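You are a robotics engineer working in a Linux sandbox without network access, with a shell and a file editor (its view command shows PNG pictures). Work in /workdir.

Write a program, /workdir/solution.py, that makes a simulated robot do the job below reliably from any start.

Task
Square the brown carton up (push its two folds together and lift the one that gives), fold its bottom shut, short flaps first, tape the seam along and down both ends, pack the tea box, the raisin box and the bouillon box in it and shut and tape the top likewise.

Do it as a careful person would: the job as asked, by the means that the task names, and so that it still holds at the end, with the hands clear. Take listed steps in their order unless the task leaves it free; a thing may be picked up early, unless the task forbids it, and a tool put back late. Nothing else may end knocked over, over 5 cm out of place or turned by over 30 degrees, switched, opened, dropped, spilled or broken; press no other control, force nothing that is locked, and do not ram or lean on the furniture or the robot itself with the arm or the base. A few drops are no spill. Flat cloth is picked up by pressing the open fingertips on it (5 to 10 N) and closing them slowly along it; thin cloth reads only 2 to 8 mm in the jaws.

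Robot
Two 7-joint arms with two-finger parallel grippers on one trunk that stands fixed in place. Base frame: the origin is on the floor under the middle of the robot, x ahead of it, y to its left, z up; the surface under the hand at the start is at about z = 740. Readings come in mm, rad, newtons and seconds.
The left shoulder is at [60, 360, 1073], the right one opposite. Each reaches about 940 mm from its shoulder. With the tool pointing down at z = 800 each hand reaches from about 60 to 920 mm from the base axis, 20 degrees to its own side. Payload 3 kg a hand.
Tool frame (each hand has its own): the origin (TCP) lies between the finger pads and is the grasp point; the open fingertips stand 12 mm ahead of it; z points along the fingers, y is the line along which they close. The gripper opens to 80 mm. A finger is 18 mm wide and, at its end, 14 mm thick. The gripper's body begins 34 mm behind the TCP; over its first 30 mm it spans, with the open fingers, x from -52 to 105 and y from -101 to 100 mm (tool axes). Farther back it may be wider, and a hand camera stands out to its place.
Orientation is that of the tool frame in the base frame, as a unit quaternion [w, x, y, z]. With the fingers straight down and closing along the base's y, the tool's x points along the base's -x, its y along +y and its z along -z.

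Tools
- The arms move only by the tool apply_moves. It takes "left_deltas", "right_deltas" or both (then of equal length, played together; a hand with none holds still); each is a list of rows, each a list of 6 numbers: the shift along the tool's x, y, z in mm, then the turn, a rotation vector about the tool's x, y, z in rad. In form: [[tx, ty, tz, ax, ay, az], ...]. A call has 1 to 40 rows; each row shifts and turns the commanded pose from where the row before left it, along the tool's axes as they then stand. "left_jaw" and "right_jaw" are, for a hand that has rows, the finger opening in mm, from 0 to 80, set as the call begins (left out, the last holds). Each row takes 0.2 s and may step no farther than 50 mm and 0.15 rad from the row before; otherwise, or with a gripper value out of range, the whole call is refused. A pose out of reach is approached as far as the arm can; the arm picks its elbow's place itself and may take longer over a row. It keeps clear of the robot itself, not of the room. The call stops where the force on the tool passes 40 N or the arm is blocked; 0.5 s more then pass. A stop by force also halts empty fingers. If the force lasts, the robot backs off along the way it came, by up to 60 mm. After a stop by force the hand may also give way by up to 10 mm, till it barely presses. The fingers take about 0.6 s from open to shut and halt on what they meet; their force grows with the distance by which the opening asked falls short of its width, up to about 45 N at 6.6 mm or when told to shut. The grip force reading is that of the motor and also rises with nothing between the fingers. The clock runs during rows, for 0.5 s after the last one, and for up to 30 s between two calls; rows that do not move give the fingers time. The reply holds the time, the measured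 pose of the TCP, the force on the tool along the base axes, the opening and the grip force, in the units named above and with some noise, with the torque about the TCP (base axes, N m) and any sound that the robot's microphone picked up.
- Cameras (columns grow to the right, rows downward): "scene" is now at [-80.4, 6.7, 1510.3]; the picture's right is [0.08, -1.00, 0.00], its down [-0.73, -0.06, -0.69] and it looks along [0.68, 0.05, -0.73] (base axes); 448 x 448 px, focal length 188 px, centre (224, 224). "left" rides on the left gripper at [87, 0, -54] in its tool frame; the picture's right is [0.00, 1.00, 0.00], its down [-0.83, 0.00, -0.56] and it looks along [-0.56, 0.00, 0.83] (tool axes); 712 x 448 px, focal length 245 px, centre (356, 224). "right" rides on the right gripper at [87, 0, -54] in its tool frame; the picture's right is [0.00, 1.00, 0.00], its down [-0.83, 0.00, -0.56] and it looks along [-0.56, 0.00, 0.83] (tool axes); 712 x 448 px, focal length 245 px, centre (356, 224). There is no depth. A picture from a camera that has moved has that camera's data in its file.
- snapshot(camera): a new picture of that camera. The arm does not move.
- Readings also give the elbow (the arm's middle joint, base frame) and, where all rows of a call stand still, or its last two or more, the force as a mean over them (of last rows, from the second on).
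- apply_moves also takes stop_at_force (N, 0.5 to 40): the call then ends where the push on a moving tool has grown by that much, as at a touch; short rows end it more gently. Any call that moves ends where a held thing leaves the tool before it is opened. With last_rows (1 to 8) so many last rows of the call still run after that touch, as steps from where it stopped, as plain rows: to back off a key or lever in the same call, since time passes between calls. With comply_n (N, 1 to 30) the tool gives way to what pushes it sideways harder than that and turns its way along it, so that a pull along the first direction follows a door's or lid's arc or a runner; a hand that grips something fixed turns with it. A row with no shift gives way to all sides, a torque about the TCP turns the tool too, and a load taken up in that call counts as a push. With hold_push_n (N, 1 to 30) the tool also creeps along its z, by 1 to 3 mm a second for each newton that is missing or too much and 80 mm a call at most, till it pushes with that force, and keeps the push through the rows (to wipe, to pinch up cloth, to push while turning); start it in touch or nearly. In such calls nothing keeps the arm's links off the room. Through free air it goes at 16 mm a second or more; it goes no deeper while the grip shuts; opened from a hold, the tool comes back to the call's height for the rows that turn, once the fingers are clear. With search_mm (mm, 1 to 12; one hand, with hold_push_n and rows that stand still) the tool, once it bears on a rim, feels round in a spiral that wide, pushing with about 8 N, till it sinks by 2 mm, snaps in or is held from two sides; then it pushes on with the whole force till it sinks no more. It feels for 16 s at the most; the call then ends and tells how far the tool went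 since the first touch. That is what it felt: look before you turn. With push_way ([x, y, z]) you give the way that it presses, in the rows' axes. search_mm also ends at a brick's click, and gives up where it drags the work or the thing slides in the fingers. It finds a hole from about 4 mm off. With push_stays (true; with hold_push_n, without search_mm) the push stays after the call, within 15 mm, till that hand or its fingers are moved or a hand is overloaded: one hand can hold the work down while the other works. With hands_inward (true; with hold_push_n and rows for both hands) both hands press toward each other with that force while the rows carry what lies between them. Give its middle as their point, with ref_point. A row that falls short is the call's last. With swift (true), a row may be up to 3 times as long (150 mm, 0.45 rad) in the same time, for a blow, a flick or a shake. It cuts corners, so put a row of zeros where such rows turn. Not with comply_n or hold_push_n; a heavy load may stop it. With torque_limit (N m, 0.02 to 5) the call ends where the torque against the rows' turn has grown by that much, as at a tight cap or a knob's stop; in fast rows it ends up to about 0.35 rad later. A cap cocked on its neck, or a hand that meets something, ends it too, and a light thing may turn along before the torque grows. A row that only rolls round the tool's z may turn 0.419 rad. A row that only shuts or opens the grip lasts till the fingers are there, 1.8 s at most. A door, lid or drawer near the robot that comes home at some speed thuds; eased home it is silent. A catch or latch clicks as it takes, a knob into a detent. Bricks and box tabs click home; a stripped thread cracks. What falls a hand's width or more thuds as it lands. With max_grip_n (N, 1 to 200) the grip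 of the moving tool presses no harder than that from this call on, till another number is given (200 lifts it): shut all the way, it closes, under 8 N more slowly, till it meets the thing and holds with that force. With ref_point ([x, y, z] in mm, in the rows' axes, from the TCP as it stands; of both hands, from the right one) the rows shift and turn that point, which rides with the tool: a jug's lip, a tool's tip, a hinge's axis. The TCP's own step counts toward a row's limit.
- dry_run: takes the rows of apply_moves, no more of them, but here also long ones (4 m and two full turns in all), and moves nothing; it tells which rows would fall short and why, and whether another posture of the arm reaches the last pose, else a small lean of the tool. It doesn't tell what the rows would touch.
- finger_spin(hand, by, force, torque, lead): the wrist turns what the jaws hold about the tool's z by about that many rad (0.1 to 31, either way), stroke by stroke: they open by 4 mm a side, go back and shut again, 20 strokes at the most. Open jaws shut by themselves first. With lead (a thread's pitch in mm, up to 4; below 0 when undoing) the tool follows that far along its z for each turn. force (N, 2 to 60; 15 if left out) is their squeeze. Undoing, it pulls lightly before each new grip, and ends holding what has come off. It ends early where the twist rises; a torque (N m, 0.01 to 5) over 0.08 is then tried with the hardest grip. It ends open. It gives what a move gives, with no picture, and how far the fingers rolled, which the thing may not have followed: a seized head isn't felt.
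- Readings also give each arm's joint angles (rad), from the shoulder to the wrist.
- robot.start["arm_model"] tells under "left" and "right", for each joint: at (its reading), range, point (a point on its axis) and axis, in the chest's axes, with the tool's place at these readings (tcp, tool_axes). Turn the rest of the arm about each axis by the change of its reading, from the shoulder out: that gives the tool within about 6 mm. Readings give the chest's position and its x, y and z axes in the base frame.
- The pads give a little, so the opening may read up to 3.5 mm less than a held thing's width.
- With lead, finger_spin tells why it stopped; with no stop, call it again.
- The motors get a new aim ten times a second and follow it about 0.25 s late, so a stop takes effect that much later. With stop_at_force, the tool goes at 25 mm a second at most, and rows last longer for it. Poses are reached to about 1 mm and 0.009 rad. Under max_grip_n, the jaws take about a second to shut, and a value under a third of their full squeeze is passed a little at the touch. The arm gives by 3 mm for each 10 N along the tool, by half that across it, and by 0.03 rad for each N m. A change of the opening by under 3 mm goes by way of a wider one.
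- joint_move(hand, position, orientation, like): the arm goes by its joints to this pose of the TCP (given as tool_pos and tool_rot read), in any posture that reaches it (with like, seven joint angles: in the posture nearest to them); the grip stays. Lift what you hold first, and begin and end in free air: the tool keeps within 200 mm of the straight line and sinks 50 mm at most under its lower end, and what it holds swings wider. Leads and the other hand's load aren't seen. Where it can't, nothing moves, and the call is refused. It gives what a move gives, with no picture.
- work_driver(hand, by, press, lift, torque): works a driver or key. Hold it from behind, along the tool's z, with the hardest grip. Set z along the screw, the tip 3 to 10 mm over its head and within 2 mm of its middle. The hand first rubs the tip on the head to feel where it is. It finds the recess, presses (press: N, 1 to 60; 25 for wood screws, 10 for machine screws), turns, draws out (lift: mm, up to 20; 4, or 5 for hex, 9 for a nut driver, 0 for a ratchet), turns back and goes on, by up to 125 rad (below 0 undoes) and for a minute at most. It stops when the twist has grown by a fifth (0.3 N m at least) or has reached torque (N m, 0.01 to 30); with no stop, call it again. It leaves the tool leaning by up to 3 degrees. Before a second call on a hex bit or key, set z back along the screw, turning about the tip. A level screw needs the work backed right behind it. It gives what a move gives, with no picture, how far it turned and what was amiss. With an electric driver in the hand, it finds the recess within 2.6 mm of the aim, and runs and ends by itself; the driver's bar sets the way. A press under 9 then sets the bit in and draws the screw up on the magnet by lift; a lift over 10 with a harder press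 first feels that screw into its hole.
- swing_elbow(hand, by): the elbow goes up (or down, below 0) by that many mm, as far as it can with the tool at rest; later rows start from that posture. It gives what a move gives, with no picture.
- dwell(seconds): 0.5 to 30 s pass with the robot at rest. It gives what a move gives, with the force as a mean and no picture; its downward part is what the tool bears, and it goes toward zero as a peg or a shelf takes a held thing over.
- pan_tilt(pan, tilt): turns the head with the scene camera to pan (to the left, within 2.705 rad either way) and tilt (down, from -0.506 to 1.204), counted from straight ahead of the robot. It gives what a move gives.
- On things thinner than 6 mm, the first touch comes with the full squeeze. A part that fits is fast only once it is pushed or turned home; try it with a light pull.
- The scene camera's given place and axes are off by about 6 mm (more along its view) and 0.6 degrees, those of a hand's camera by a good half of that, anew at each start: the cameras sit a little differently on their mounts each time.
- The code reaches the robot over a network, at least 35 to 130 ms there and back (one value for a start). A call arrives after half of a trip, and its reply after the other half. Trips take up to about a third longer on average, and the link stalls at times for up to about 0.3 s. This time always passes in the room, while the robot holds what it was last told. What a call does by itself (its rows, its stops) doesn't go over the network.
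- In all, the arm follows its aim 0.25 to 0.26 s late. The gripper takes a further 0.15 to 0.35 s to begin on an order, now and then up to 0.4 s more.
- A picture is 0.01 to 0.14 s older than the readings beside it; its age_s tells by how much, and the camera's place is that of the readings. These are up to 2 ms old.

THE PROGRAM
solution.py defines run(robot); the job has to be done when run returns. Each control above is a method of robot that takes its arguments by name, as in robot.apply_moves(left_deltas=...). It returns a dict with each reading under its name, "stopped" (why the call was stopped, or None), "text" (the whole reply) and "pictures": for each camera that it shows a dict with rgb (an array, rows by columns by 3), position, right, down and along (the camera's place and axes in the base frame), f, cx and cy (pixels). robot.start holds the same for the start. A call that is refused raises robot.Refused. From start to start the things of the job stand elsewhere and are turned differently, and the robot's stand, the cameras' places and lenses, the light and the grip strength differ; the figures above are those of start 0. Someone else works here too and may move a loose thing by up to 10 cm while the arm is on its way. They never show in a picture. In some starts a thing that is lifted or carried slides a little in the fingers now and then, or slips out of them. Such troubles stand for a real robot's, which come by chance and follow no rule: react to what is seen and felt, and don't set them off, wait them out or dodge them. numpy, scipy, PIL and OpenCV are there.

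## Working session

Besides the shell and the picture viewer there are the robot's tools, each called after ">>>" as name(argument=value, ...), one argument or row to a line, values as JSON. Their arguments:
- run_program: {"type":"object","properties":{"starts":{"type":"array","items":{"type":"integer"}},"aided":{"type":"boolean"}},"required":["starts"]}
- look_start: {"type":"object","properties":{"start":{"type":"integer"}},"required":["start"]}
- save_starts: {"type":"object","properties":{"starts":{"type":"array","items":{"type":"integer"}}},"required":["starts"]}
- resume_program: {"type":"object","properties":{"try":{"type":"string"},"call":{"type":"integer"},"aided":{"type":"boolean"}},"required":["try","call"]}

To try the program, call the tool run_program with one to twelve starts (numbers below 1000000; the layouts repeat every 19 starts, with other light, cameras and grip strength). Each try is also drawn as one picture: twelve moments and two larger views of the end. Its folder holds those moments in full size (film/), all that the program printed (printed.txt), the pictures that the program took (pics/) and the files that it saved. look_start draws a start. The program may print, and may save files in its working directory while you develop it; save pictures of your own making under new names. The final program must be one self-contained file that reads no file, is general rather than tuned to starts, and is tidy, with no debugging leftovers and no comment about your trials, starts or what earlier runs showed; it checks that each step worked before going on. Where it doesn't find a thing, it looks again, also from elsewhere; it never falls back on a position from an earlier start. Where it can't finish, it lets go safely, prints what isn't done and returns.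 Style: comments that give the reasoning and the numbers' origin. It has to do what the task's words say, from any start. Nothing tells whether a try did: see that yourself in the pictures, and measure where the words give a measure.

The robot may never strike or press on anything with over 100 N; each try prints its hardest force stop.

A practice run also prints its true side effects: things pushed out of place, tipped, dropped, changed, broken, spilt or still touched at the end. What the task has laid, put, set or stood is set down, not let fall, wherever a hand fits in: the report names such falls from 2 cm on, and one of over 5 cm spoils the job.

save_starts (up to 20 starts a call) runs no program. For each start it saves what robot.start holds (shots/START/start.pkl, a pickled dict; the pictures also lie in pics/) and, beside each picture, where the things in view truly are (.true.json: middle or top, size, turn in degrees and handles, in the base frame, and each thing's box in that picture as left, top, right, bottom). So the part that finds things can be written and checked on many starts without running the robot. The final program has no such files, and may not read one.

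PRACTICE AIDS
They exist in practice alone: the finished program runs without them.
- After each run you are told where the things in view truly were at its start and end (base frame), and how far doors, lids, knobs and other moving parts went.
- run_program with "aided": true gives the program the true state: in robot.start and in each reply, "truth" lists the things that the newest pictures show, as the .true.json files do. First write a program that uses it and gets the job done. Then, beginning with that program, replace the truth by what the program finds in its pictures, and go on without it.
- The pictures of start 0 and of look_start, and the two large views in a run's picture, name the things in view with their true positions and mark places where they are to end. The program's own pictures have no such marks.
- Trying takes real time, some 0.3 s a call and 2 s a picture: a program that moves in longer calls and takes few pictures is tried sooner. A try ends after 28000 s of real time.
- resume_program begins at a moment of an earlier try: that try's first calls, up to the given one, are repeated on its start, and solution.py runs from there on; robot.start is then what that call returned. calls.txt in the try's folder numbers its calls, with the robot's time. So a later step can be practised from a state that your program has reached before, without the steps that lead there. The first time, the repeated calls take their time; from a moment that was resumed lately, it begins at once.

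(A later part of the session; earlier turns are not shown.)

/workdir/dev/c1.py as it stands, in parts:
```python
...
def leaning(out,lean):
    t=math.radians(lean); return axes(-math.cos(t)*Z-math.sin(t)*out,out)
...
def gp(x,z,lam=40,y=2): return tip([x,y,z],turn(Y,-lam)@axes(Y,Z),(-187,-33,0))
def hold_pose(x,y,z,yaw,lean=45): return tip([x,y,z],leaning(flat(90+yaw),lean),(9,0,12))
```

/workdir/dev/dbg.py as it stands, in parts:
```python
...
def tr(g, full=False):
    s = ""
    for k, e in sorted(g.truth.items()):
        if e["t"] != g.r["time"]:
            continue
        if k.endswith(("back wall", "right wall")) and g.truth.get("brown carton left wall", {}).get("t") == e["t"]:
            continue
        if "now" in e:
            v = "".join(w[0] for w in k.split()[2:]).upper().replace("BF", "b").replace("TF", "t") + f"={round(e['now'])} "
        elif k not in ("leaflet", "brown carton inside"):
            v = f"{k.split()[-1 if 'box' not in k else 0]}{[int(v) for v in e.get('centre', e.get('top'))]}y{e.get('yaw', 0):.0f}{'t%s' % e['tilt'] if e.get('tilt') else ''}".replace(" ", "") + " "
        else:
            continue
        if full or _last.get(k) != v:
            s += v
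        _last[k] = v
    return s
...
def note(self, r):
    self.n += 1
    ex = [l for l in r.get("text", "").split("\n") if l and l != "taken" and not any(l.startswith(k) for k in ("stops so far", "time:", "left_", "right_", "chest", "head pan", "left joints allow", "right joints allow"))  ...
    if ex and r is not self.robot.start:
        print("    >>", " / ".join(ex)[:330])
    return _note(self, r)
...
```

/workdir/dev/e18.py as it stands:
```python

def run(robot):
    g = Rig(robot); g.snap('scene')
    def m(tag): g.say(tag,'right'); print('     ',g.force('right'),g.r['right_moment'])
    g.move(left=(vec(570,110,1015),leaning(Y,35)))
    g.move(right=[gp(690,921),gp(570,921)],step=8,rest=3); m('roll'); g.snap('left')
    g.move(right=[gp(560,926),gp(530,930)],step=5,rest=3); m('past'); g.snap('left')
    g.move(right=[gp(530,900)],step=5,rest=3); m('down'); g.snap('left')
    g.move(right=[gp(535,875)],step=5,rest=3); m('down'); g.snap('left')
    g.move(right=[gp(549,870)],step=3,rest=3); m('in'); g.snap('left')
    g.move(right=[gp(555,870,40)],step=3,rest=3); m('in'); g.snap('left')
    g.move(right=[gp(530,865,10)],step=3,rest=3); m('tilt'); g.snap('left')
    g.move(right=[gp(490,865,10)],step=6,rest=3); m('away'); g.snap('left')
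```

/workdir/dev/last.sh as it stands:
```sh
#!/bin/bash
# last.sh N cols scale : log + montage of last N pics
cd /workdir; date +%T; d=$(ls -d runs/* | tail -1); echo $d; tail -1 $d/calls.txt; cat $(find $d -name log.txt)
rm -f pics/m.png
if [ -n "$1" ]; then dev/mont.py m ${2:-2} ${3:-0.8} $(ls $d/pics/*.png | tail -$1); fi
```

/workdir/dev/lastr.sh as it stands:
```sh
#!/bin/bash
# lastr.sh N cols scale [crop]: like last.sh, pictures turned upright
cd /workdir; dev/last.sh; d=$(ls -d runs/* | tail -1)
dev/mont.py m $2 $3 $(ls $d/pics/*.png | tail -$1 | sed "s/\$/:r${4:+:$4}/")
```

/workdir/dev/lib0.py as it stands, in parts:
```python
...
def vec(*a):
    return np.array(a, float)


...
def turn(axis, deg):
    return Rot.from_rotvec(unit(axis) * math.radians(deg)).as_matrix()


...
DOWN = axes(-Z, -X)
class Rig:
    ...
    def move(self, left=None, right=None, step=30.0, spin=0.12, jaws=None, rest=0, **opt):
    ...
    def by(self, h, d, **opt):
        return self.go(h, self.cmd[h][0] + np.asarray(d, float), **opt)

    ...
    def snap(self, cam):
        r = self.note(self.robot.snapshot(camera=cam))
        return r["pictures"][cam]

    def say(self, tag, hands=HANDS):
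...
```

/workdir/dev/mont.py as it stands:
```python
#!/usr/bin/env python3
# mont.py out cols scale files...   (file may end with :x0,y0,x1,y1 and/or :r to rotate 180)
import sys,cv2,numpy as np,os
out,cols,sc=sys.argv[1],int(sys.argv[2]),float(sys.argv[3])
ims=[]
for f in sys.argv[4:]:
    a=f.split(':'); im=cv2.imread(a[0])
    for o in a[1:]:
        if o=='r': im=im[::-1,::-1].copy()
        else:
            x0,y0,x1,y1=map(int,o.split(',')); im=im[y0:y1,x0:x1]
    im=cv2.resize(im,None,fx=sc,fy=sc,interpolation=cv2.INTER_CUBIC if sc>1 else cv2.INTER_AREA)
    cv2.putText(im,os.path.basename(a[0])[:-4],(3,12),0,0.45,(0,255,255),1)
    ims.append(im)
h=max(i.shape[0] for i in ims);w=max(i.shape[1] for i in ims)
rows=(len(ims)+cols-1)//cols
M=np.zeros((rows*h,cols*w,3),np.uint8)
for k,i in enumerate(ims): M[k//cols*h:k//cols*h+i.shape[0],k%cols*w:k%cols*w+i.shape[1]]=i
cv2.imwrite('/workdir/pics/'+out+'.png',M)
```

View /workdir/pics/m.png

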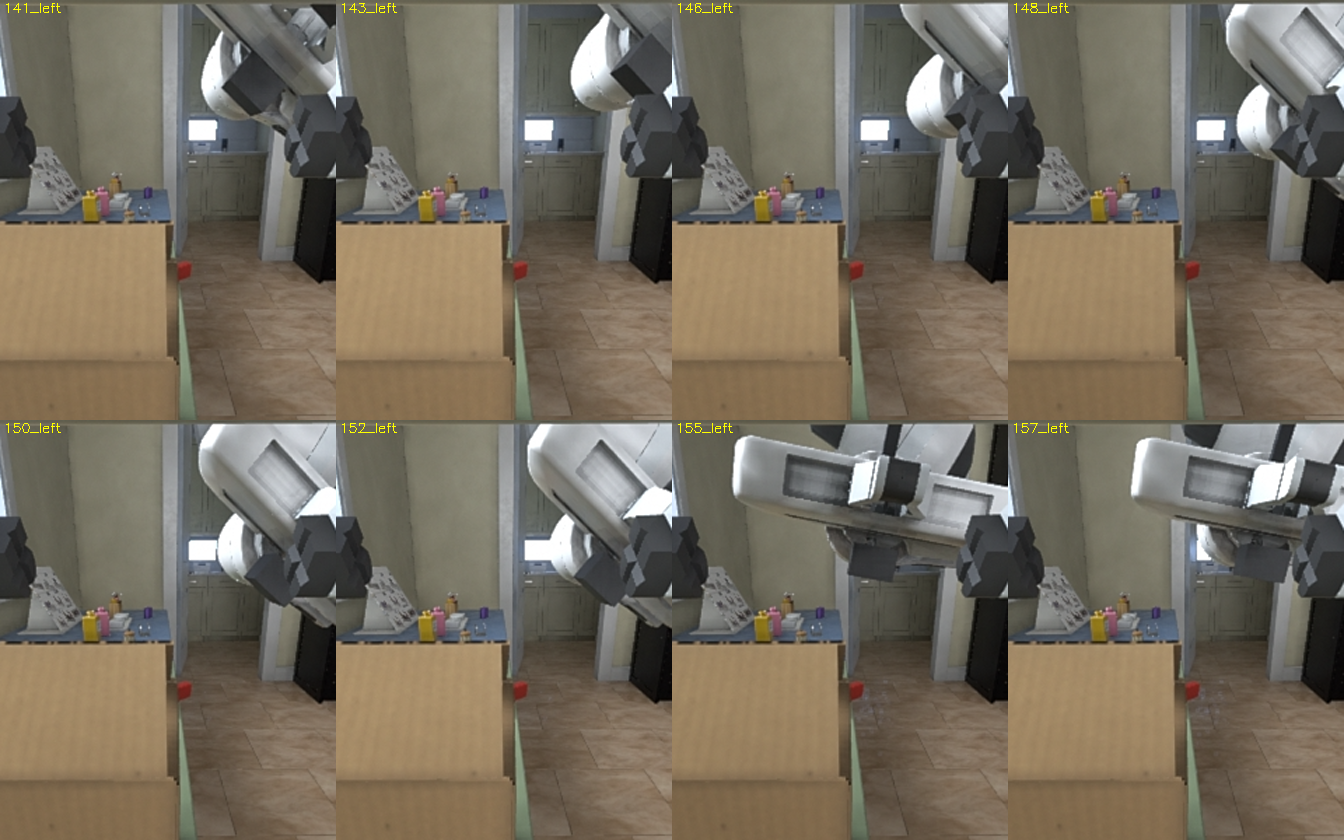

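```bash
cd /workdir; sed -n 76,102p runs/029_start13/calls.txt | tr '\n' ';'; echo; sed -n 76,102p runs/028_start13/calls.txt | tr '\n' ';'; cat runs/029_start13/printed.txt | head; ls runs/029_start13/film; dev/mont.py m 3 0.9 runs/029_start13/film/00* runs/029_start13/film/02* runs/028_start13/film/11*
```

```text
76 142.6 s apply_moves;77 143.6 s apply_moves;78 143.7 s snapshot;79 144.7 s apply_moves;80 147.1 s apply_moves;81 153.1 s apply_moves;82 156.9 s apply_moves;83 160.7 s apply_moves;84 160.8 s snapshot;85 163.8 s apply_moves;86 165.1 s apply_moves;87 167.5 s apply_moves;88 167.6 s snapshot;89 167.7 s snapshot;90 170.2 s apply_moves;91 174.0 s apply_moves;92 177.0 s apply_moves;93 177.1 s snapshot;94 180.6 s apply_moves;95 183.2 s apply_moves;96 185.8 s apply_moves;97 188.2 s apply_moves;98 188.4 s snapshot;99 188.6 s snapshot;100 190.7 s apply_moves;101 199.3 s apply_moves;102 204.9 s apply_moves;
76 142.6 s apply_moves;77 143.6 s apply_moves;78 143.7 s snapshot;79 144.7 s apply_moves;80 147.1 s apply_moves;81 153.1 s apply_moves;82 156.9 s apply_moves;83 160.7 s apply_moves;84 160.8 s snapshot;85 163.8 s apply_moves;86 165.1 s apply_moves;87 167.5 s apply_moves;88 167.6 s snapshot;89 167.7 s snapshot;90 171.6 s apply_moves;91 175.4 s apply_moves;92 178.5 s apply_moves;93 178.6 s snapshot;94 182.0 s apply_moves;95 184.7 s apply_moves;96 187.3 s apply_moves;97 189.7 s apply_moves;98 189.9 s snapshot;99 193.5 s apply_moves;100 193.6 s snapshot;00_167s.png
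01_177s.png
02_177s.png
03_188s.png
04_189s.png
05_189s.png
06_199s.png
07_199s.png
08_211s.png
09_224s.png
10_224s.png
11_227s.png
```

View /workdir/pics/m.png

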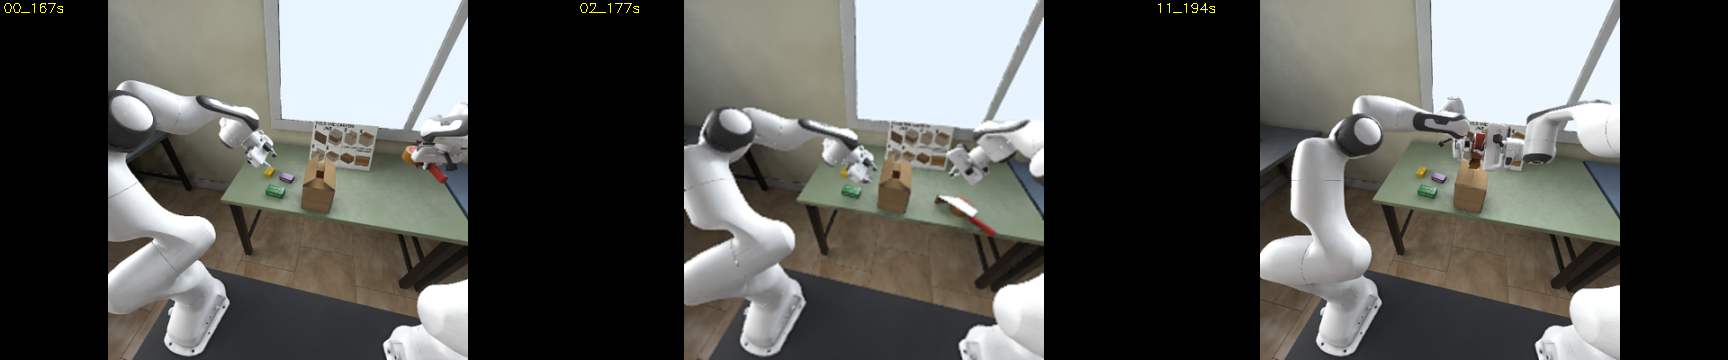

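```bash
cd /workdir/dev; python3 - <<'E'
s=open('e18.py').read()
s=s.replace("    g.move(left=(vec(570,110,1015),leaning(Y,35)))\n","""    g.move(right=gp(760,921),step=4); m('press')
    g.move(right=gp(700,921),step=8); m('roll')
    g.move(left=[hold_pose(620,30,990,15),(vec(570,110,1015),leaning(Y,35))])
""")
open('e18.py','w').write(s)
E
cat lib0.py dbg.py c1.py e18.py > ../solution.py
```

```text
(no output)
```

>>> resume_program(
  try="027_start13",
  call=92,
  aided=true,
)

```text
start 13: the program ran to its end; ended at 211 s after 20 calls; force stops 0; side effects: tape gun is still touched; picture: runs/030_start13/film.png
truly, at the start (base frame, mm): brown carton middle [720.0, -45.0, 742.0], turned -90.0 degrees; tea box middle [642.0, 246.0, 760.0], turned -97.0 degrees; brown carton inside top [675.0, -45.0, 818.0], turned -90.0 degrees; raisin box middle [784.0, 206.0, 755.0], turned -105.0 degrees; bouillon box middle [813.0, 333.0, 756.0], turned -7.0 degrees; brown carton back bottom flap middle [631.0, -195.0, 751.0], turned to 0.0 degrees (shut 90.0, open 0.0); brown carton back wall middle [720.0, -195.0, 751.0], turned to 178.0 degrees (shut 90.0, open 0.0); brown carton front bottom flap middle [631.0, -45.0, 742.0], turned to 0.0 degrees (shut 90.0, open 0.0); brown carton left bottom flap middle [635.0, -15.0, 748.0], turned to 0.0 degrees (shut 90.0, open 0.0); brown carton left wall middle [720.0, -15.0, 748.0], turned to 2.0 degrees (shut 90.0, open 0.0); brown carton back top flap middle [809.0, -195.0, 751.0], turned to 0.0 degrees (shut 90.0, open 0.0); brown carton front top flap middle [809.0, -45.0, 742.0], turned to 0.0 degrees (shut 90.0, open 0.0); brown carton left top flap middle [805.0, -15.0, 748.0], turned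 to 0.0 degrees (shut 90.0, open 0.0); red tape gun middle [754.0, -466.0, 769.0], turned 10.0 degrees
truly, at the end (base frame, mm): tea box middle [642.0, 246.0, 760.0], turned -97.0 degrees; brown carton inside top [691.0, -1.0, 911.0], turned 0.0 degrees; raisin box middle [784.0, 206.0, 755.0], turned -105.0 degrees; bouillon box middle [813.0, 333.0, 756.0], turned -7.0 degrees; red tape gun middle [519.0, -1.0, 1012.0], turned -1.0 degrees; brown carton left bottom flap middle [625.0, -3.0, 913.0], turned to 90.0 degrees (shut 90.0, open 0.0); brown carton back bottom flap middle [697.0, 37.0, 917.0], turned to 90.3 degrees (shut 90.0, open 0.0); brown carton left wall middle [587.0, -1.0, 866.0], turned to 87.4 degrees (shut 90.0, open 0.0); brown carton back wall middle [697.0, 76.0, 866.0], turned to 92.6 degrees (shut 90.0, open 0.0); brown carton front bottom flap middle [691.0, -40.0, 917.0], turned to 90.3 degrees (shut 90.0, open 0.0); brown carton left top flap middle [587.0, -1.0, 782.0], turned to 0.0 degrees (shut 90.0, open 0.0); brown carton back top flap middle [697.0, 75.0, 778.0], turned to 1.2 degrees (shut 90.0, open 0.0)
truly, parts that move: brown carton back bottom flap turns from 90 (shut) to 0 (open) degrees: 0 at the start, 0 to 90.3 on the way, 90.3 at the end; brown carton back wall turns from 90 (shut) to 0 (open) degrees: 178 at the start, 92.5 to 178 on the way, 92.6 at the end; brown carton front bottom flap turns from 90 (shut) to 0 (open) degrees: 0 at the start, 0 to 90.3 on the way, 90.3 at the end; brown carton left bottom flap turns from 90 (shut) to 0 (open) degrees: 0 at the start, 0 to 90 on the way, 90 at the end; brown carton left wall turns from 90 (shut) to 0 (open) degrees: 2 at the start, 2 to 87.5 on the way, 87.4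 at the end; brown carton back top flap turns from 90 (shut) to 0 (open) degrees: 0 at the start, 0 to 1.3 on the way, 1.2 at the end; brown carton front top flap turns from 90 (shut) to 0 (open) degrees: 0 at the start, 0 to 2.6 on the way, 1.3 at the end; brown carton left top flap turns from 90 (shut) to 0 (open) degrees: 0 at the start, 0 to 0 on the way, 0 at the end
```

```bash
cd /workdir; dev/lastr.sh 8 4 1.4 240,30,480,330
```

```text
16:45:32
runs/030_start13
112 211.3 s snapshot
    >> heard: rip
[181#2] press: R(667,4,1092)e(2,2,7)a2F(-2,1,10)w22 heard=rip | bouillon[813,333,756]y-7 carton[662,-80,866]y-2t90 Bb=90 Bt=0 Fb=90 Ft=2 Lt=0 LW=87 Rt=0 raisin[784,206,755]y-105 gun[713,-1,1068]y0t90 tea[642,246,760]y-97 
      [-1.7  0.6  9.7] [0.0, -0.75, -0.01]
    >> heard: rip
[183#3] roll: R(609,2,1090)e(4,0,5)a2F(0,0,3)w22 heard=rip | gun[655,-3,1068]y0t90 
      [ 0.4 -0.3  3. ] [-0.1, -0.63, -0.06]
    >> heard: rip, rip, rip
[190#5] roll: R(480,5,1089)e(5,3,3)a2F(0,-1,6)w22 heard=rip, rip, rip | carton[662,-78,866]y-2t90 Bt=1 gun[526,0,1067]y0t90 
      [ 0.  -0.7  6.2] [-0.12, -0.86, -0.04]
    >> heard: rip
[193#7] past: R(439,3,1094)e(4,1,0)F(0,0,-5)w22 heard=rip | Lb=90 gun[483,-2,1069]y0t90 
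      [ 0.4  0.2 -4.9] [0.0, 0.29, -0.02]
[195#9] down: R(439,4,1065)e(4,2,1)F(0,0,-4)w22 | gun[483,-2,1040]y0t90 
      [-0.1 -0.3 -4.5] [0.04, 0.29, -0.02]
[198#11] down: R(444,4,1041)e(4,2,1)F(0,0,-4)w22 | gun[488,-2,1015]y0t90 
      [ 0.1  0.  -4.1] [0.0, 0.29, 0.01]
[200#13] in: R(459,4,1034)e(5,2,0)F(-1,0,-4)w22 | carton[673,-78,866]y-1t90 Ft=1 gun[503,-1,1009]y0t90 
      [-0.9 -0.1 -4.5] [0.0, 0.25, -0.03]
[202#15] in: R(465,4,1036)e(5,2,2)F(0,0,-4)w22 | carton[680,-78,866]y-1t90 gun[509,-1,1011]y0t90 
      [-0.2 -0.2 -4.4] [0.04, 0.3, -0.04]
[208#17] tilt: R(534,4,1056)e(4,2,1)F(0,0,-4)w22 | carton[691,-78,866]y0t90 gun[560,-2,1012]y-2t90 
      [-0.1 -0.2 -3.6] [0.05, 0.14, -0.01]
    >> heard: snap
[211#19] away: R(494,4,1056)e(4,2,2)F(-2,0,-4)w22 heard=snap | gun[519,-1,1012]y-1t90 
      [-1.5 -0.5 -3.5] [0.02, 0.16, 0.0]
```

View /workdir/pics/m.png

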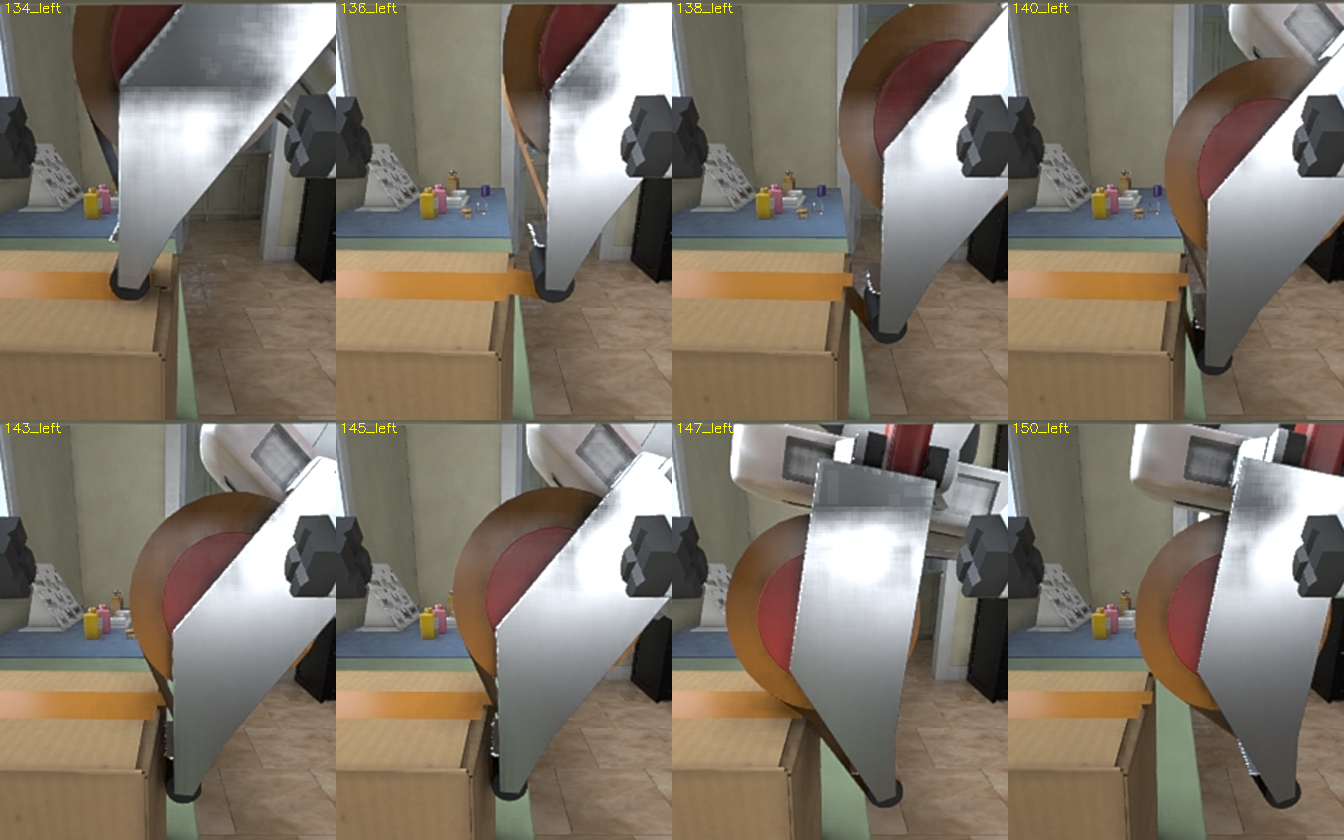

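```bash
cd /workdir; python3 - <<'E'
import cv2,numpy as np
f=cv2.imread('runs/030_start13/film.png')
a=cv2.resize(f[740:860,280:400],None,fx=4,fy=4,interpolation=cv2.INTER_CUBIC)
ims=[a]
for n in ('140','147','150'):
    i=cv2.imread(f'runs/030_start13/pics/{n}_left.png')[::-1,::-1][210:330,320:410]
    i=(255*(i/255)**0.55).astype(np.uint8)
    ims.append(cv2.resize(i,None,fx=4,fy=4,interpolation=cv2.INTER_CUBIC))
cv2.imwrite('pics/m.png',np.hstack(ims))
E
```

```text
(no output)
```

View /workdir/pics/m.png

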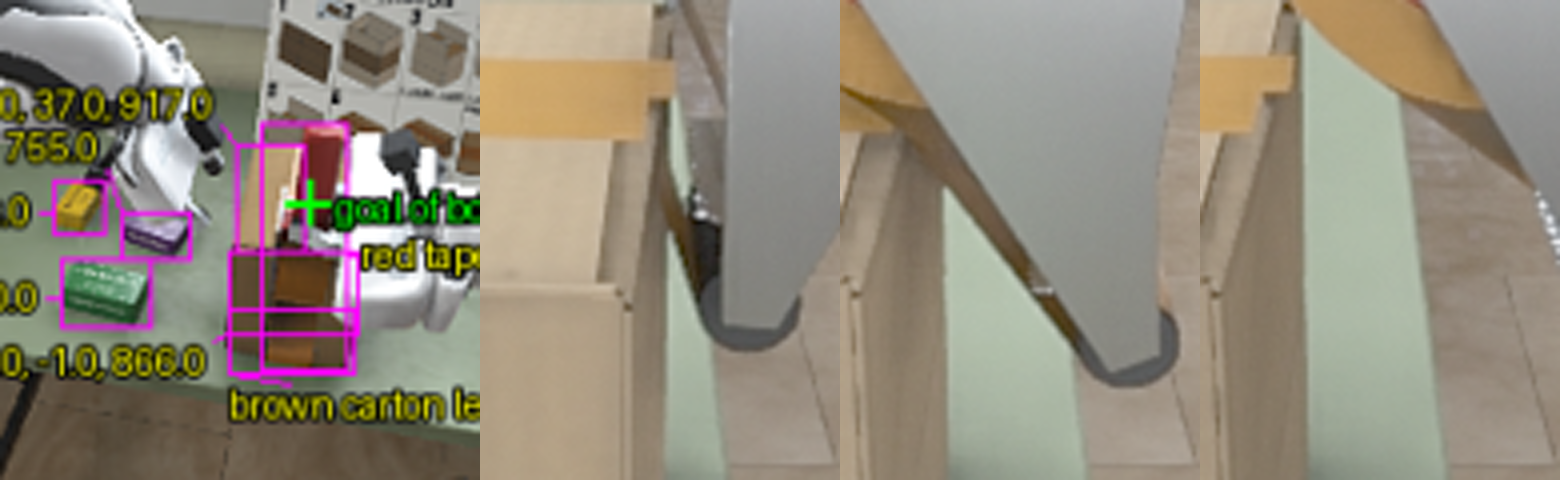

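```bash
cd /workdir/dev; sed -i 's/and "as much as was asked" not in l\]/and "as much as was asked" not in l and not l.startswith("heard")]/' dbg.py; cat > e19.py <<'E'

def run(robot):
    g = Rig(robot); g.snap('scene')
    def m(tag): g.say(tag+str(g.r['right_moment'][1]),'right')
    G=lambda x,z,l: gp(x,z,l,-3)
    g.by('left',[0,0,-3]); g.say('hold','left')
    g.move(right=[G(800,945,0),G(800,872,0)],step=15); m('free')
    for x in (788,785,782,779): g.move(right=G(x,872,0),rest=1); m('press')
    for z in (885,900,915): g.move(right=G(779,z,0),step=5); m('up')
    g.move(right=[G(778,923,10),G(770,923,25),G(750,922,40)],step=5); m('corner')
    g.move(right=G(700,921,40),step=8); m('roll')
    g.move(left=[hold_pose(620,90,990,15),hold_pose(700,90,990,15)])
    g.move(right=G(580,921,50),step=10); m('roll')
    g.move(left=[hold_pose(720,-3,940,15),hold_pose(720,-3,911,15)],step=10); g.say('hold','left')
    g.move(right=[G(562,921,60),G(556,915,70)],step=5); m('corner')
    for z in (900,885,870): g.move(right=G(556,z,70),step=5); m('down')
    g.move(right=G(535,868,70),step=5); m('off')
    for x,l in ((530,50),(525,30),(510,10),(500,0),(490,0),(480,0),(460,0)): g.move(right=G(x,868,l),step=10); m(f'cut{x},{l} ')
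    g.move(left=hold_pose(700,120,1030,15),right=gp(560,900,40,-250)); g.snap('scene')
    g.move(left=(vec(560,0,1010),turn(Y,-5)@DOWN)); g.snap('left')
    g.move(left=[(vec(700,100,1050),leaning(Y,0)),(vec(770,30,1000),leaning(X,0))]); g.snap('left')
E
cat lib0.py dbg.py c1.py e19.py > ../solution.py; sed -i 's/elif k not in ("leaflet", "brown carton inside"):/elif k not in ("leaflet", "brown carton inside", "red tape gun"):/' ../solution.py
```

```text
(no output)
```

>>> resume_program(
  try="027_start13",
  call=92,
  aided=true,
)

```text
start 13: the program crashed; ended at 225 s after 23 calls; force stops 1, the hardest at 49 N; side effects: carton back bottom is still touched; carton front bottom is still touched; tape gun is still touched; picture: runs/031_start13/film.png
truly, at the start (base frame, mm): brown carton middle [720.0, -45.0, 742.0], turned -90.0 degrees; tea box middle [642.0, 246.0, 760.0], turned -97.0 degrees; brown carton inside top [675.0, -45.0, 818.0], turned -90.0 degrees; raisin box middle [784.0, 206.0, 755.0], turned -105.0 degrees; bouillon box middle [813.0, 333.0, 756.0], turned -7.0 degrees; brown carton back bottom flap middle [631.0, -195.0, 751.0], turned to 0.0 degrees (shut 90.0, open 0.0); brown carton back wall middle [720.0, -195.0, 751.0], turned to 178.0 degrees (shut 90.0, open 0.0); brown carton front bottom flap middle [631.0, -45.0, 742.0], turned to 0.0 degrees (shut 90.0, open 0.0); brown carton left bottom flap middle [635.0, -15.0, 748.0], turned to 0.0 degrees (shut 90.0, open 0.0); brown carton left wall middle [720.0, -15.0, 748.0], turned to 2.0 degrees (shut 90.0, open 0.0); brown carton back top flap middle [809.0, -195.0, 751.0], turned to 0.0 degrees (shut 90.0, open 0.0); brown carton front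 top flap middle [809.0, -45.0, 742.0], turned to 0.0 degrees (shut 90.0, open 0.0); brown carton left top flap middle [805.0, -15.0, 748.0], turned to 0.0 degrees (shut 90.0, open 0.0); red tape gun middle [754.0, -466.0, 769.0], turned 10.0 degrees
truly, at the end (base frame, mm): tea box middle [642.0, 246.0, 760.0], turned -97.0 degrees; raisin box middle [784.0, 206.0, 755.0], turned -105.0 degrees; bouillon box middle [813.0, 333.0, 756.0], turned -7.0 degrees; brown carton back bottom flap middle [674.0, 39.0, 917.0], turned to 90.3 degrees (shut 90.0, open 0.0); brown carton front bottom flap middle [664.0, -38.0, 917.0], turned to 90.3 degrees (shut 90.0, open 0.0); red tape gun middle [516.0, -1.0, 1046.0], turned 1.0 degrees; brown carton right wall middle [776.0, -4.0, 866.0], turned to 87.4 degrees (shut 90.0, open 0.0); brown carton back wall middle [676.0, 77.0, 866.0], turned to 92.6 degrees (shut 90.0, open 0.0); brown carton right top flap middle [776.0, -4.0, 782.0], turned to 0.0 degrees (shut 90.0, open 0.0); brown carton left wall middle [563.0, 5.0, 866.0], turned to 87.4 degrees (shut 90.0, open 0.0); brown carton back top flap middle [676.0, 75.0, 778.0], turned to 2.9 degrees (shut 90.0, open 0.0); brown carton left top flap middle [563.0, 5.0, 781.0], turned to 0.0 degrees (shut 90.0, open 0.0); leaflet middle [1079.0, -120.0, 873.0], turned -90.0 degrees
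truly, parts that move: brown carton back bottom flap turns from 90 (shut) to 0 (open) degrees: 0 at the start, 0 to 90.3 on the way, 90.3 at the end; brown carton back wall turns from 90 (shut) to 0 (open) degrees: 178 at the start, 92.5 to 178 on the way, 92.6 at the end; brown carton front bottom flap turns from 90 (shut) to 0 (open) degrees: 0 at the start, 0 to 90.3 on the way, 90.3 at the end; brown carton left bottom flap turns from 90 (shut) to 0 (open) degrees: 0 at the start, 0 to 90 on the way, 90 at the end; brown carton left wall turns from 90 (shut) to 0 (open) degrees: 2 at the start, 2 to 87.5 on the way, 87.4 at the end; brown carton back top flap turns from 90 (shut) to 0 (open) degrees: 0 at the start, -0.4 to 3.1 on the way, 2.9 at the end; brown carton front top flap turns from 90 (shut) to 0 (open) degrees: 0 at the start, -0.3 to 3.2 on the way, -0.1 at the end; brown carton left top flap turns from 90 (shut) to 0 (open) degrees: 0 at the start, 0 to 0 on the way, 0 at the end
Traceback (most recent call last):
  File "solution.py", line 272, in run
    for x,l in ((530,50),(525,30),(510,10),(500,0),(490,0),(480,0),(460,0)): g.move(right=G(x,868,l),step=10); m(f'cut{x},{l} ')
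                                                                             ~~~~~~^^^^^^^^^^^^^^^^^^^^^^^^^^
  File "solution.py", line 102, in move
    raise RuntimeError("abort")
RuntimeError: abort
```

```bash
cd /workdir; dev/last.sh 2 2 0.9
```

```text
16:50:18
runs/031_start13
115 224.6 s apply_moves
[179#2] hold: L(621,4,933)e(0,-1,3)F(-4,1,17)w80 | bouillon[813,333,756]y-7 carton[662,-80,866]y-2t90 Bb=90 Bt=0 Fb=90 Ft=3 Lt=0 LW=87 Rt=0 raisin[784,206,755]y-105 tea[642,246,760]y-97 
[183#3] free0.08: R(834,0,1059)F(0,0,-4)w22 | carton[662,-81,866]y-2t90 
[184#4] press-0.18: R(823,0,1060)e(2,3,2)F(1,0,-4)w22 | 
[186#5] press-0.4: R(820,-1,1060)e(2,2,1)F(3,0,-4)w22 | 
[186#6] press-0.63: R(818,0,1060)e(4,3,1)F(4,-1,-5)w22 heard=rip | 
[188#7] press-0.85: R(816,-1,1061)e(4,2,2)a2F(5,-2,-4)w22 | 
[189#8] up-0.83: R(815,-2,1074)e(3,1,2)a2F(5,0,-4)w22 heard=rip | 
[190#9] up-0.67: R(816,-2,1088)e(4,1,1)F(5,0,-4)w22 | 
[191#10] up-0.56: R(816,-1,1104)e(4,2,2)F(3,0,-4)w22 heard=rip | 
[199#11] corner-0.74: R(658,-2,1089)e(3,0,3)F(1,1,4)w23 heard=rip | 
[201#12] roll-0.73: R(607,-1,1088)e(2,2,3)F(1,0,4)w23 heard=rip, rip | 
[206#14] roll-0.76: R(459,-3,1067)F(0,0,4)w23 heard=rip, rip | carton[662,-77,866]y-2t90 Bt=2 Ft=1 
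[210#15] hold: L(721,-1,933)e(1,0,7)F(0,-1,22)w80 heard=rip | carton[662,-78,866]y-2t90 Bt=1 
[214#16] corner-0.94: R(393,-2,1010)a2F(0,-1,3)w23 heard=rip | Bt=2 
[215#17] down-1.12: R(393,-2,996)a2F(-1,0,4)w24 | 
[217#18] down-1.26: R(393,-2,982)a2F(-1,0,5)w26 heard=rip | 
[218#19] down-1.47: R(394,-2,966)a3F(-1,0,6)w28 | 
[219#20] off-1.51: R(374,0,963)e(4,3,0)a3F(1,1,5)w28 heard=rip | 
[221#21] cut530,50 -1.46: R(410,0,1015)e(2,3,2)a3F(1,0,5)w30 heard=rip | Bt=1 
[223#22] cut525,30 -1.44: R(456,2,1052)e(-4,5,6)a3F(-21,-1,20)w34 heard=rip | carton[663,-76,866]y-2t90 Bt=3 Ft=0 
    >> stopped in row 3 (right hand): the force on the tool passed its limit at 49 N (the readings are from after the stop); the commanded pose is now the measured one
[225#23] ABORT: L(725,1,933)e(5,2,8)F(1,0,3)w80 R(464,4,1057)F(0,0,4)w35 STOP stopped in row 3 (right hand): the force on the tool passed its limit at 49 N (the readings are from after the stop); the commande heard=rip | 
```

View /workdir/pics/m.png

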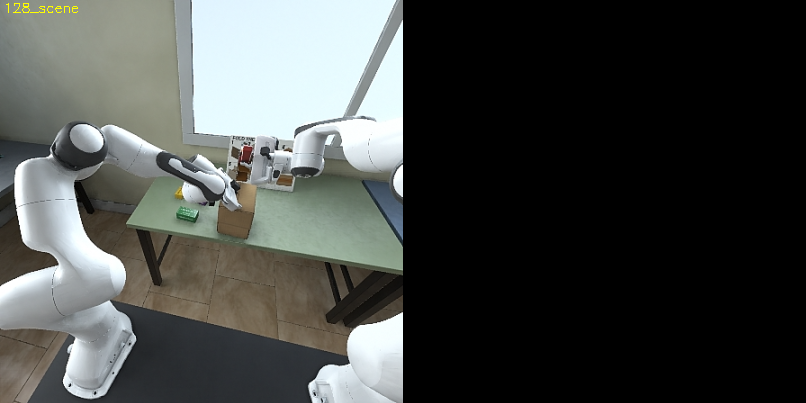

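```bash
cd /workdir/dev; sed -i 's/elif k not in ("leaflet", "brown carton inside"):/elif k not in ("leaflet", "brown carton inside") and not (k == "red tape gun" and e["centre"][2] > 800):/' dbg.py; python3 - <<'E'
s=open('e19.py').read()
s=s.replace("for x in (788,785,782,779): g.move(right=G(x,872,0),rest=1)","for x in (779,): g.move(right=G(x,872,0),step=5)").replace("for z in (885,900,915)","for z in (915,)")
s=s.replace("g.move(right=G(580,921,50),step=10)","g.move(right=G(580,924,40),step=10)")
s=s.replace("[G(562,921,60),G(556,915,70)],step=5)","[G(552,924,40),G(544,918,55),G(543,906,70),G(551,906,70)],step=10)")
s=s.replace("for z in (900,885,870): g.move(right=G(556,z,70)","for z in (885,868): g.move(right=G(551,z,70)")
open('e19.py','w').write(s)
E
cat lib0.py dbg.py c1.py e19.py > ../solution.py
```

```text
(no output)
```

>>> resume_program(
  try="027_start13",
  call=92,
  aided=true,
)

```text
start 13: the program crashed; ended at 219 s after 17 calls; force stops 1, the hardest at 46 N; side effects: carton back bottom is still touched; carton front bottom is still touched; tape gun is still touched; picture: runs/032_start13/film.png
truly, at the start (base frame, mm): brown carton middle [720.0, -45.0, 742.0], turned -90.0 degrees; tea box middle [642.0, 246.0, 760.0], turned -97.0 degrees; brown carton inside top [675.0, -45.0, 818.0], turned -90.0 degrees; raisin box middle [784.0, 206.0, 755.0], turned -105.0 degrees; bouillon box middle [813.0, 333.0, 756.0], turned -7.0 degrees; brown carton back bottom flap middle [631.0, -195.0, 751.0], turned to 0.0 degrees (shut 90.0, open 0.0); brown carton back wall middle [720.0, -195.0, 751.0], turned to 178.0 degrees (shut 90.0, open 0.0); brown carton front bottom flap middle [631.0, -45.0, 742.0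], turned to 0.0 degrees (shut 90.0, open 0.0); brown carton left bottom flap middle [635.0, -15.0, 748.0], turned to 0.0 degrees (shut 90.0, open 0.0); brown carton left wall middle [720.0, -15.0, 748.0], turned to 2.0 degrees (shut 90.0, open 0.0); brown carton back top flap middle [809.0, -195.0, 751.0], turned to 0.0 degrees (shut 90.0, open 0.0); brown carton front top flap middle [809.0, -45.0, 742.0], turned to 0.0 degrees (shut 90.0, open 0.0); brown carton left top flap middle [805.0, -15.0, 748.0], turned to 0.0 degrees (shut 90.0, open 0.0); red tape gun middle [754.0, -466.0, 769.0], turned 10.0 degrees
truly, at the end (base frame, mm): tea box middle [642.0, 246.0, 760.0], turned -97.0 degrees; raisin box middle [784.0, 206.0, 755.0], turned -105.0 degrees; bouillon box middle [813.0, 333.0, 756.0], turned -7.0 degrees; brown carton back bottom flap middle [674.0, 39.0, 917.0], turned to 90.3 degrees (shut 90.0, open 0.0); brown carton front bottom flap middle [664.0, -37.0, 917.0], turned to 90.3 degrees (shut 90.0, open 0.0); red tape gun middle [516.0, -2.0, 1047.0], turned 1.0 degrees; brown carton right wall middle [776.0, -4.0, 866.0], turned to 87.4 degrees (shut 90.0, open 0.0); brown carton back wall middle [676.0, 77.0, 866.0], turned to 92.6 degrees (shut 90.0, open 0.0); brown carton right top flap middle [776.0, -4.0, 781.0], turned to 0.0 degrees (shut 90.0, open 0.0); brown carton left wall middle [562.0, 6.0, 866.0], turned to 87.4 degrees (shut 90.0, open 0.0); brown carton back top flap middle [676.0, 75.0, 778.0], turned to 3.3 degrees (shut 90.0, open 0.0); brown carton left top flap middle [562.0, 6.0, 781.0], turned to 0.0 degrees (shut 90.0, open 0.0); leaflet middle [1079.0, -120.0, 873.0], turned -90.0 degrees
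truly, parts that move: brown carton back bottom flap turns from 90 (shut) to 0 (open) degrees: 0 at the start, 0 to 90.3 on the way, 90.3 at the end; brown carton back wall turns from 90 (shut) to 0 (open) degrees: 178 at the start, 92.5 to 178 on the way, 92.6 at the end; brown carton front bottom flap turns from 90 (shut) to 0 (open) degrees: 0 at the start, 0 to 90.3 on the way, 90.3 at the end; brown carton left bottom flap turns from 90 (shut) to 0 (open) degrees: 0 at the start, 0 to 90 on the way, 90 at the end; brown carton left wall turns from 90 (shut) to 0 (open) degrees: 2 at the start, 2 to 87.5 on the way, 87.4 at the end; brown carton back top flap turns from 90 (shut) to 0 (open) degrees: 0 at the start, -0.3 to 3.3 on the way, 3.3 at the end; brown carton front top flap turns from 90 (shut) to 0 (open) degrees: 0 at the start, -0.6 to 3.2 on the way, -0.6 at the end; brown carton left top flap turns from 90 (shut) to 0 (open) degrees: 0 at the start, 0 to 0 on the way, 0 at the end
Traceback (most recent call last):
  File "solution.py", line 272, in run
    for x,l in ((530,50),(525,30),(510,10),(500,0),(490,0),(480,0),(460,0)): g.move(right=G(x,868,l),step=10); m(f'cut{x},{l} ')
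                                                                             ~~~~~~^^^^^^^^^^^^^^^^^^^^^^^^^^
  File "solution.py", line 102, in move
    raise RuntimeError("abort")
RuntimeError: abort
```

```bash
cd /workdir; dev/last.sh 2 2 0.9
```

```text
16:52:35
runs/032_start13
109 219.1 s apply_moves
[179#2] hold: L(621,4,933)e(0,-1,3)F(-4,1,17)w80 | bouillon[813,333,756]y-7 carton[662,-80,866]y-2t90 Bb=90 Bt=0 Fb=90 Ft=3 Lt=0 LW=87 Rt=0 raisin[784,206,755]y-105 tea[642,246,760]y-97 
[183#3] free0.09: R(833,-1,1059)F(0,0,-4)w22 | carton[662,-81,866]y-2t90 
[185#4] press-0.92: R(815,-3,1061)e(3,0,2)a2F(4,-1,-3)w22 heard=rip | 
[188#5] up-0.68: R(816,-4,1103)e(4,-1,1)a2F(3,0,-3)w22 heard=rip | 
[195#6] corner-0.62: R(657,-1,1089)e(2,2,3)a2F(0,0,3)w23 heard=rip | 
[197#7] roll-0.81: R(606,-2,1089)e(1,1,3)a2F(0,-1,4)w23 heard=rip | 
[202#9] roll-0.62: R(488,-2,1090)e(3,1,1)F(1,0,3)w23 heard=rip, rip | carton[662,-78,866]y-2t90 Bt=2 Ft=1 
[206#10] hold: L(720,-2,933)e(1,-1,7)F(0,0,21)w80 | Bt=1 Ft=2 
[210#11] corner-1.08: R(389,-2,1002)a2F(0,1,4)w24 heard=rip | carton[662,-79,866]y-2t90 
[211#12] down-1.3: R(389,0,982)e(2,3,2)a3F(1,0,4)w26 | 
[213#13] down-1.4: R(388,-1,966)e(2,2,3)a3F(-1,0,4)w28 heard=rip | 
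[214#14] off-1.27: R(373,-1,966)e(3,2,3)a3F(0,-1,4)w28 heard=rip | 
[216#15] cut530,50 -1.38: R(409,-2,1016)e(1,1,3)a3F(0,1,6)w30 heard=rip | 
[218#16] cut525,30 -1.5: R(456,1,1052)e(-4,4,6)a4F(-21,-2,22)w34 heard=rip | carton[663,-77,866]y-2t90 Bt=3 Ft=0 
    >> stopped in row 3 (right hand): the force on the tool passed its limit at 46 N (the readings are from after the stop); the commanded pose is now the measured one
[219#17] ABORT: L(723,0,933)e(4,1,7)F(1,-1,3)w80 R(464,2,1058)F(0,0,5)w34 STOP stopped in row 3 (right hand): the force on the tool passed its limit at 46 N (the readings are from after the stop); the commande | carton[663,-76,866]y-2t90 Ft=-1 
```

View /workdir/pics/m.png

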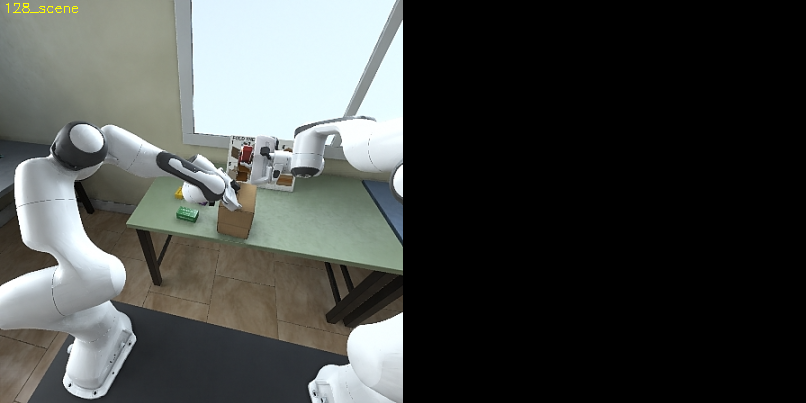

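```bash
cd /workdir/dev; python3 - <<'E'
s=open('e19.py').read()
s=s.replace("g.move(right=[G(552,924,40),G(544,918,55),G(543,906,70),G(551,906,70)],step=10)","g.move(right=[G(548,925,40),G(538,924,40),G(538,906,70)],step=10); m('free'); g.move(right=G(550,906,70),step=4)")
open('e19.py','w').write(s)
E
cat lib0.py dbg.py c1.py e19.py > ../solution.py
```

```text
(no output)
```

>>> resume_program(
  try="027_start13",
  call=92,
  aided=true,
)

```text
start 13: the program ran to its end; ended at 238 s after 28 calls; force stops 0; side effects: tape gun is still touched; picture: runs/033_start13/film.png
truly, at the start (base frame, mm): brown carton middle [720.0, -45.0, 742.0], turned -90.0 degrees; tea box middle [642.0, 246.0, 760.0], turned -97.0 degrees; brown carton inside top [675.0, -45.0, 818.0], turned -90.0 degrees; raisin box middle [784.0, 206.0, 755.0], turned -105.0 degrees; bouillon box middle [813.0, 333.0, 756.0], turned -7.0 degrees; brown carton back bottom flap middle [631.0, -195.0, 751.0], turned to 0.0 degrees (shut 90.0, open 0.0); brown carton back wall middle [720.0, -195.0, 751.0], turned to 178.0 degrees (shut 90.0, open 0.0); brown carton front bottom flap middle [631.0, -45.0, 742.0], turned to 0.0 degrees (shut 90.0, open 0.0); brown carton left bottom flap middle [635.0, -15.0, 748.0], turned to 0.0 degrees (shut 90.0, open 0.0); brown carton left wall middle [720.0, -15.0, 748.0], turned to 2.0 degrees (shut 90.0, open 0.0); brown carton back top flap middle [809.0, -195.0, 751.0], turned to 0.0 degrees (shut 90.0, open 0.0); brown carton front top flap middle [809.0, -45.0, 742.0], turned to 0.0 degrees (shut 90.0, open 0.0); brown carton left top flap middle [805.0, -15.0, 748.0], turned to 0.0 degrees (shut 90.0, open 0.0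); red tape gun middle [754.0, -466.0, 769.0], turned 10.0 degrees
truly, at the end (base frame, mm): brown carton middle [660.0, -69.0, 866.0], turned -2.0 degrees; tea box middle [642.0, 246.0, 760.0], turned -97.0 degrees; brown carton inside top [663.0, 8.0, 911.0], turned -2.0 degrees; raisin box middle [784.0, 206.0, 755.0], turned -105.0 degrees; bouillon box middle [813.0, 333.0, 756.0], turned -7.0 degrees; red tape gun middle [510.0, -253.0, 1037.0], turned -2.0 degrees; brown carton right bottom flap middle [735.0, 7.0, 913.0], turned to 90.0 degrees (shut 90.0, open 0.0); brown carton back bottom flap middle [671.0, 46.0, 917.0], turned to 90.3 degrees (shut 90.0, open 0.0); brown carton right wall middle [773.0, 4.0, 866.0], turned to 87.4 degrees (shut 90.0, open 0.0); brown carton front bottom flap middle [661.0, -31.0, 917.0], turned to 90.3 degrees (shut 90.0, open 0.0); brown carton back wall middle [672.0, 84.0, 866.0], turned to 92.6 degrees (shut 90.0, open 0.0); brown carton right top flap middle [773.0, 4.0, 782.0], turned to 0.0 degrees (shut 90.0, open 0.0); brown carton back top flap middle [672.0, 83.0, 778.0], turned to 1.3 degrees (shut 90.0, open 0.0); brown carton left wall middle [559.0, 12.0, 866.0], turned to 87.4 degrees (shut 90.0, open 0.0); brown carton left top flap middle [559.0, 12.0, 782.0], turned to 0.0 degrees (shut 90.0, open 0.0); leaflet middle [1079.0, -120.0, 873.0], turned -90.0 degrees
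truly, parts that move: brown carton back bottom flap turns from 90 (shut) to 0 (open) degrees: 0 at the start, 0 to 90.3 on the way, 90.3 at the end; brown carton back wall turns from 90 (shut) to 0 (open) degrees: 178 at the start, 92.5 to 178 on the way, 92.6 at the end; brown carton front bottom flap turns from 90 (shut) to 0 (open) degrees: 0 at the start, 0 to 90.3 on the way, 90.3 at the end; brown carton left bottom flap turns from 90 (shut) to 0 (open) degrees: 0 at the start, 0 to 90 on the way, 90 at the end; brown carton left wall turns from 90 (shut) to 0 (open) degrees: 2 at the start, 2 to 87.5 on the way, 87.4 at the end; brown carton back top flap turns from 90 (shut) to 0 (open) degrees: 0 at the start, -0.3 to 1.6 on the way, 1.3 at the end; brown carton front top flap turns from 90 (shut) to 0 (open) degrees: 0 at the start, -1.1 to 3.2 on the way, -1.1 at the end; brown carton left top flap turns from 90 (shut) to 0 (open) degrees: 0 at the start, 0 to 0 on the way, 0 at the end
```

```bash
cd /workdir; dev/last.sh 2 2 0.9
```

```text
16:55:31
runs/033_start13
120 237.8 s snapshot
[179#2] hold: L(621,4,933)e(0,-1,3)F(-4,1,17)w80 | bouillon[813,333,756]y-7 carton[662,-80,866]y-2t90 Bb=90 Bt=0 Fb=90 Ft=3 Lt=0 LW=87 Rt=0 raisin[784,206,755]y-105 tea[642,246,760]y-97 
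[183#3] free0.09: R(833,-1,1059)F(0,0,-4)w22 | carton[662,-81,866]y-2t90 
[185#4] press-0.92: R(815,-3,1061)e(3,0,2)a2F(4,-1,-3)w22 heard=rip | 
[188#5] up-0.68: R(816,-4,1103)e(4,-1,1)a2F(3,0,-3)w22 heard=rip | 
[195#6] corner-0.68: R(657,-1,1090)e(2,2,3)a2F(0,0,4)w23 heard=rip | 
[197#7] roll-0.79: R(606,-2,1089)e(1,1,4)a2F(0,0,3)w23 heard=rip, rip | 
[202#9] roll-0.64: R(488,-2,1090)e(3,1,1)a2F(1,0,3)w23 heard=rip, rip | carton[662,-78,866]y-2t90 Bt=2 Ft=1 
[206#10] hold: L(720,-1,933)e(1,0,7)F(1,0,20)w79 | Bt=1 
[210#11] free0.32: R(375,-3,1000)F(0,0,-4)w22 heard=rip | 
[211#12] corner0.96: R(385,0,1000)F(-8,1,-3)w22 heard=rip | 
[213#13] down1.05: R(386,0,979)e(-1,3,-1)F(-8,0,-4)w23 heard=rip | carton[663,-78,866]y-2t90 
[214#14] down1.04: R(386,-1,963)F(-8,1,-3)w22 | 
[216#15] off0.33: R(373,-2,962)F(1,-1,-4)w22 | 
[218#16] cut530,50 0.3: R(413,-3,1012)e(5,0,-2)F(1,0,-4)w22 | 
[220#17] cut525,30 0.19: R(464,-2,1046)e(4,1,-1)F(1,0,-4)w22 | 
[222#18] cut510,10 0.22: R(511,-2,1059)F(-2,0,-2)w22 | 
[223#19] cut500,0 0.71: R(531,1,1062)e(-2,4,7)F(-12,-1,16)w22 | Bt=2 
[224#20] cut490,0 0.37: R(524,0,1059)e(1,3,4)F(-6,0,9)w22 | 
[224#21] cut480,0 0.12: R(514,-2,1054)F(-1,0,-4)w22 | Bt=1 
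[226#22] cut460,0 0.09: R(496,-3,1055)e(4,0,0)F(0,0,-4)w22 | 
```

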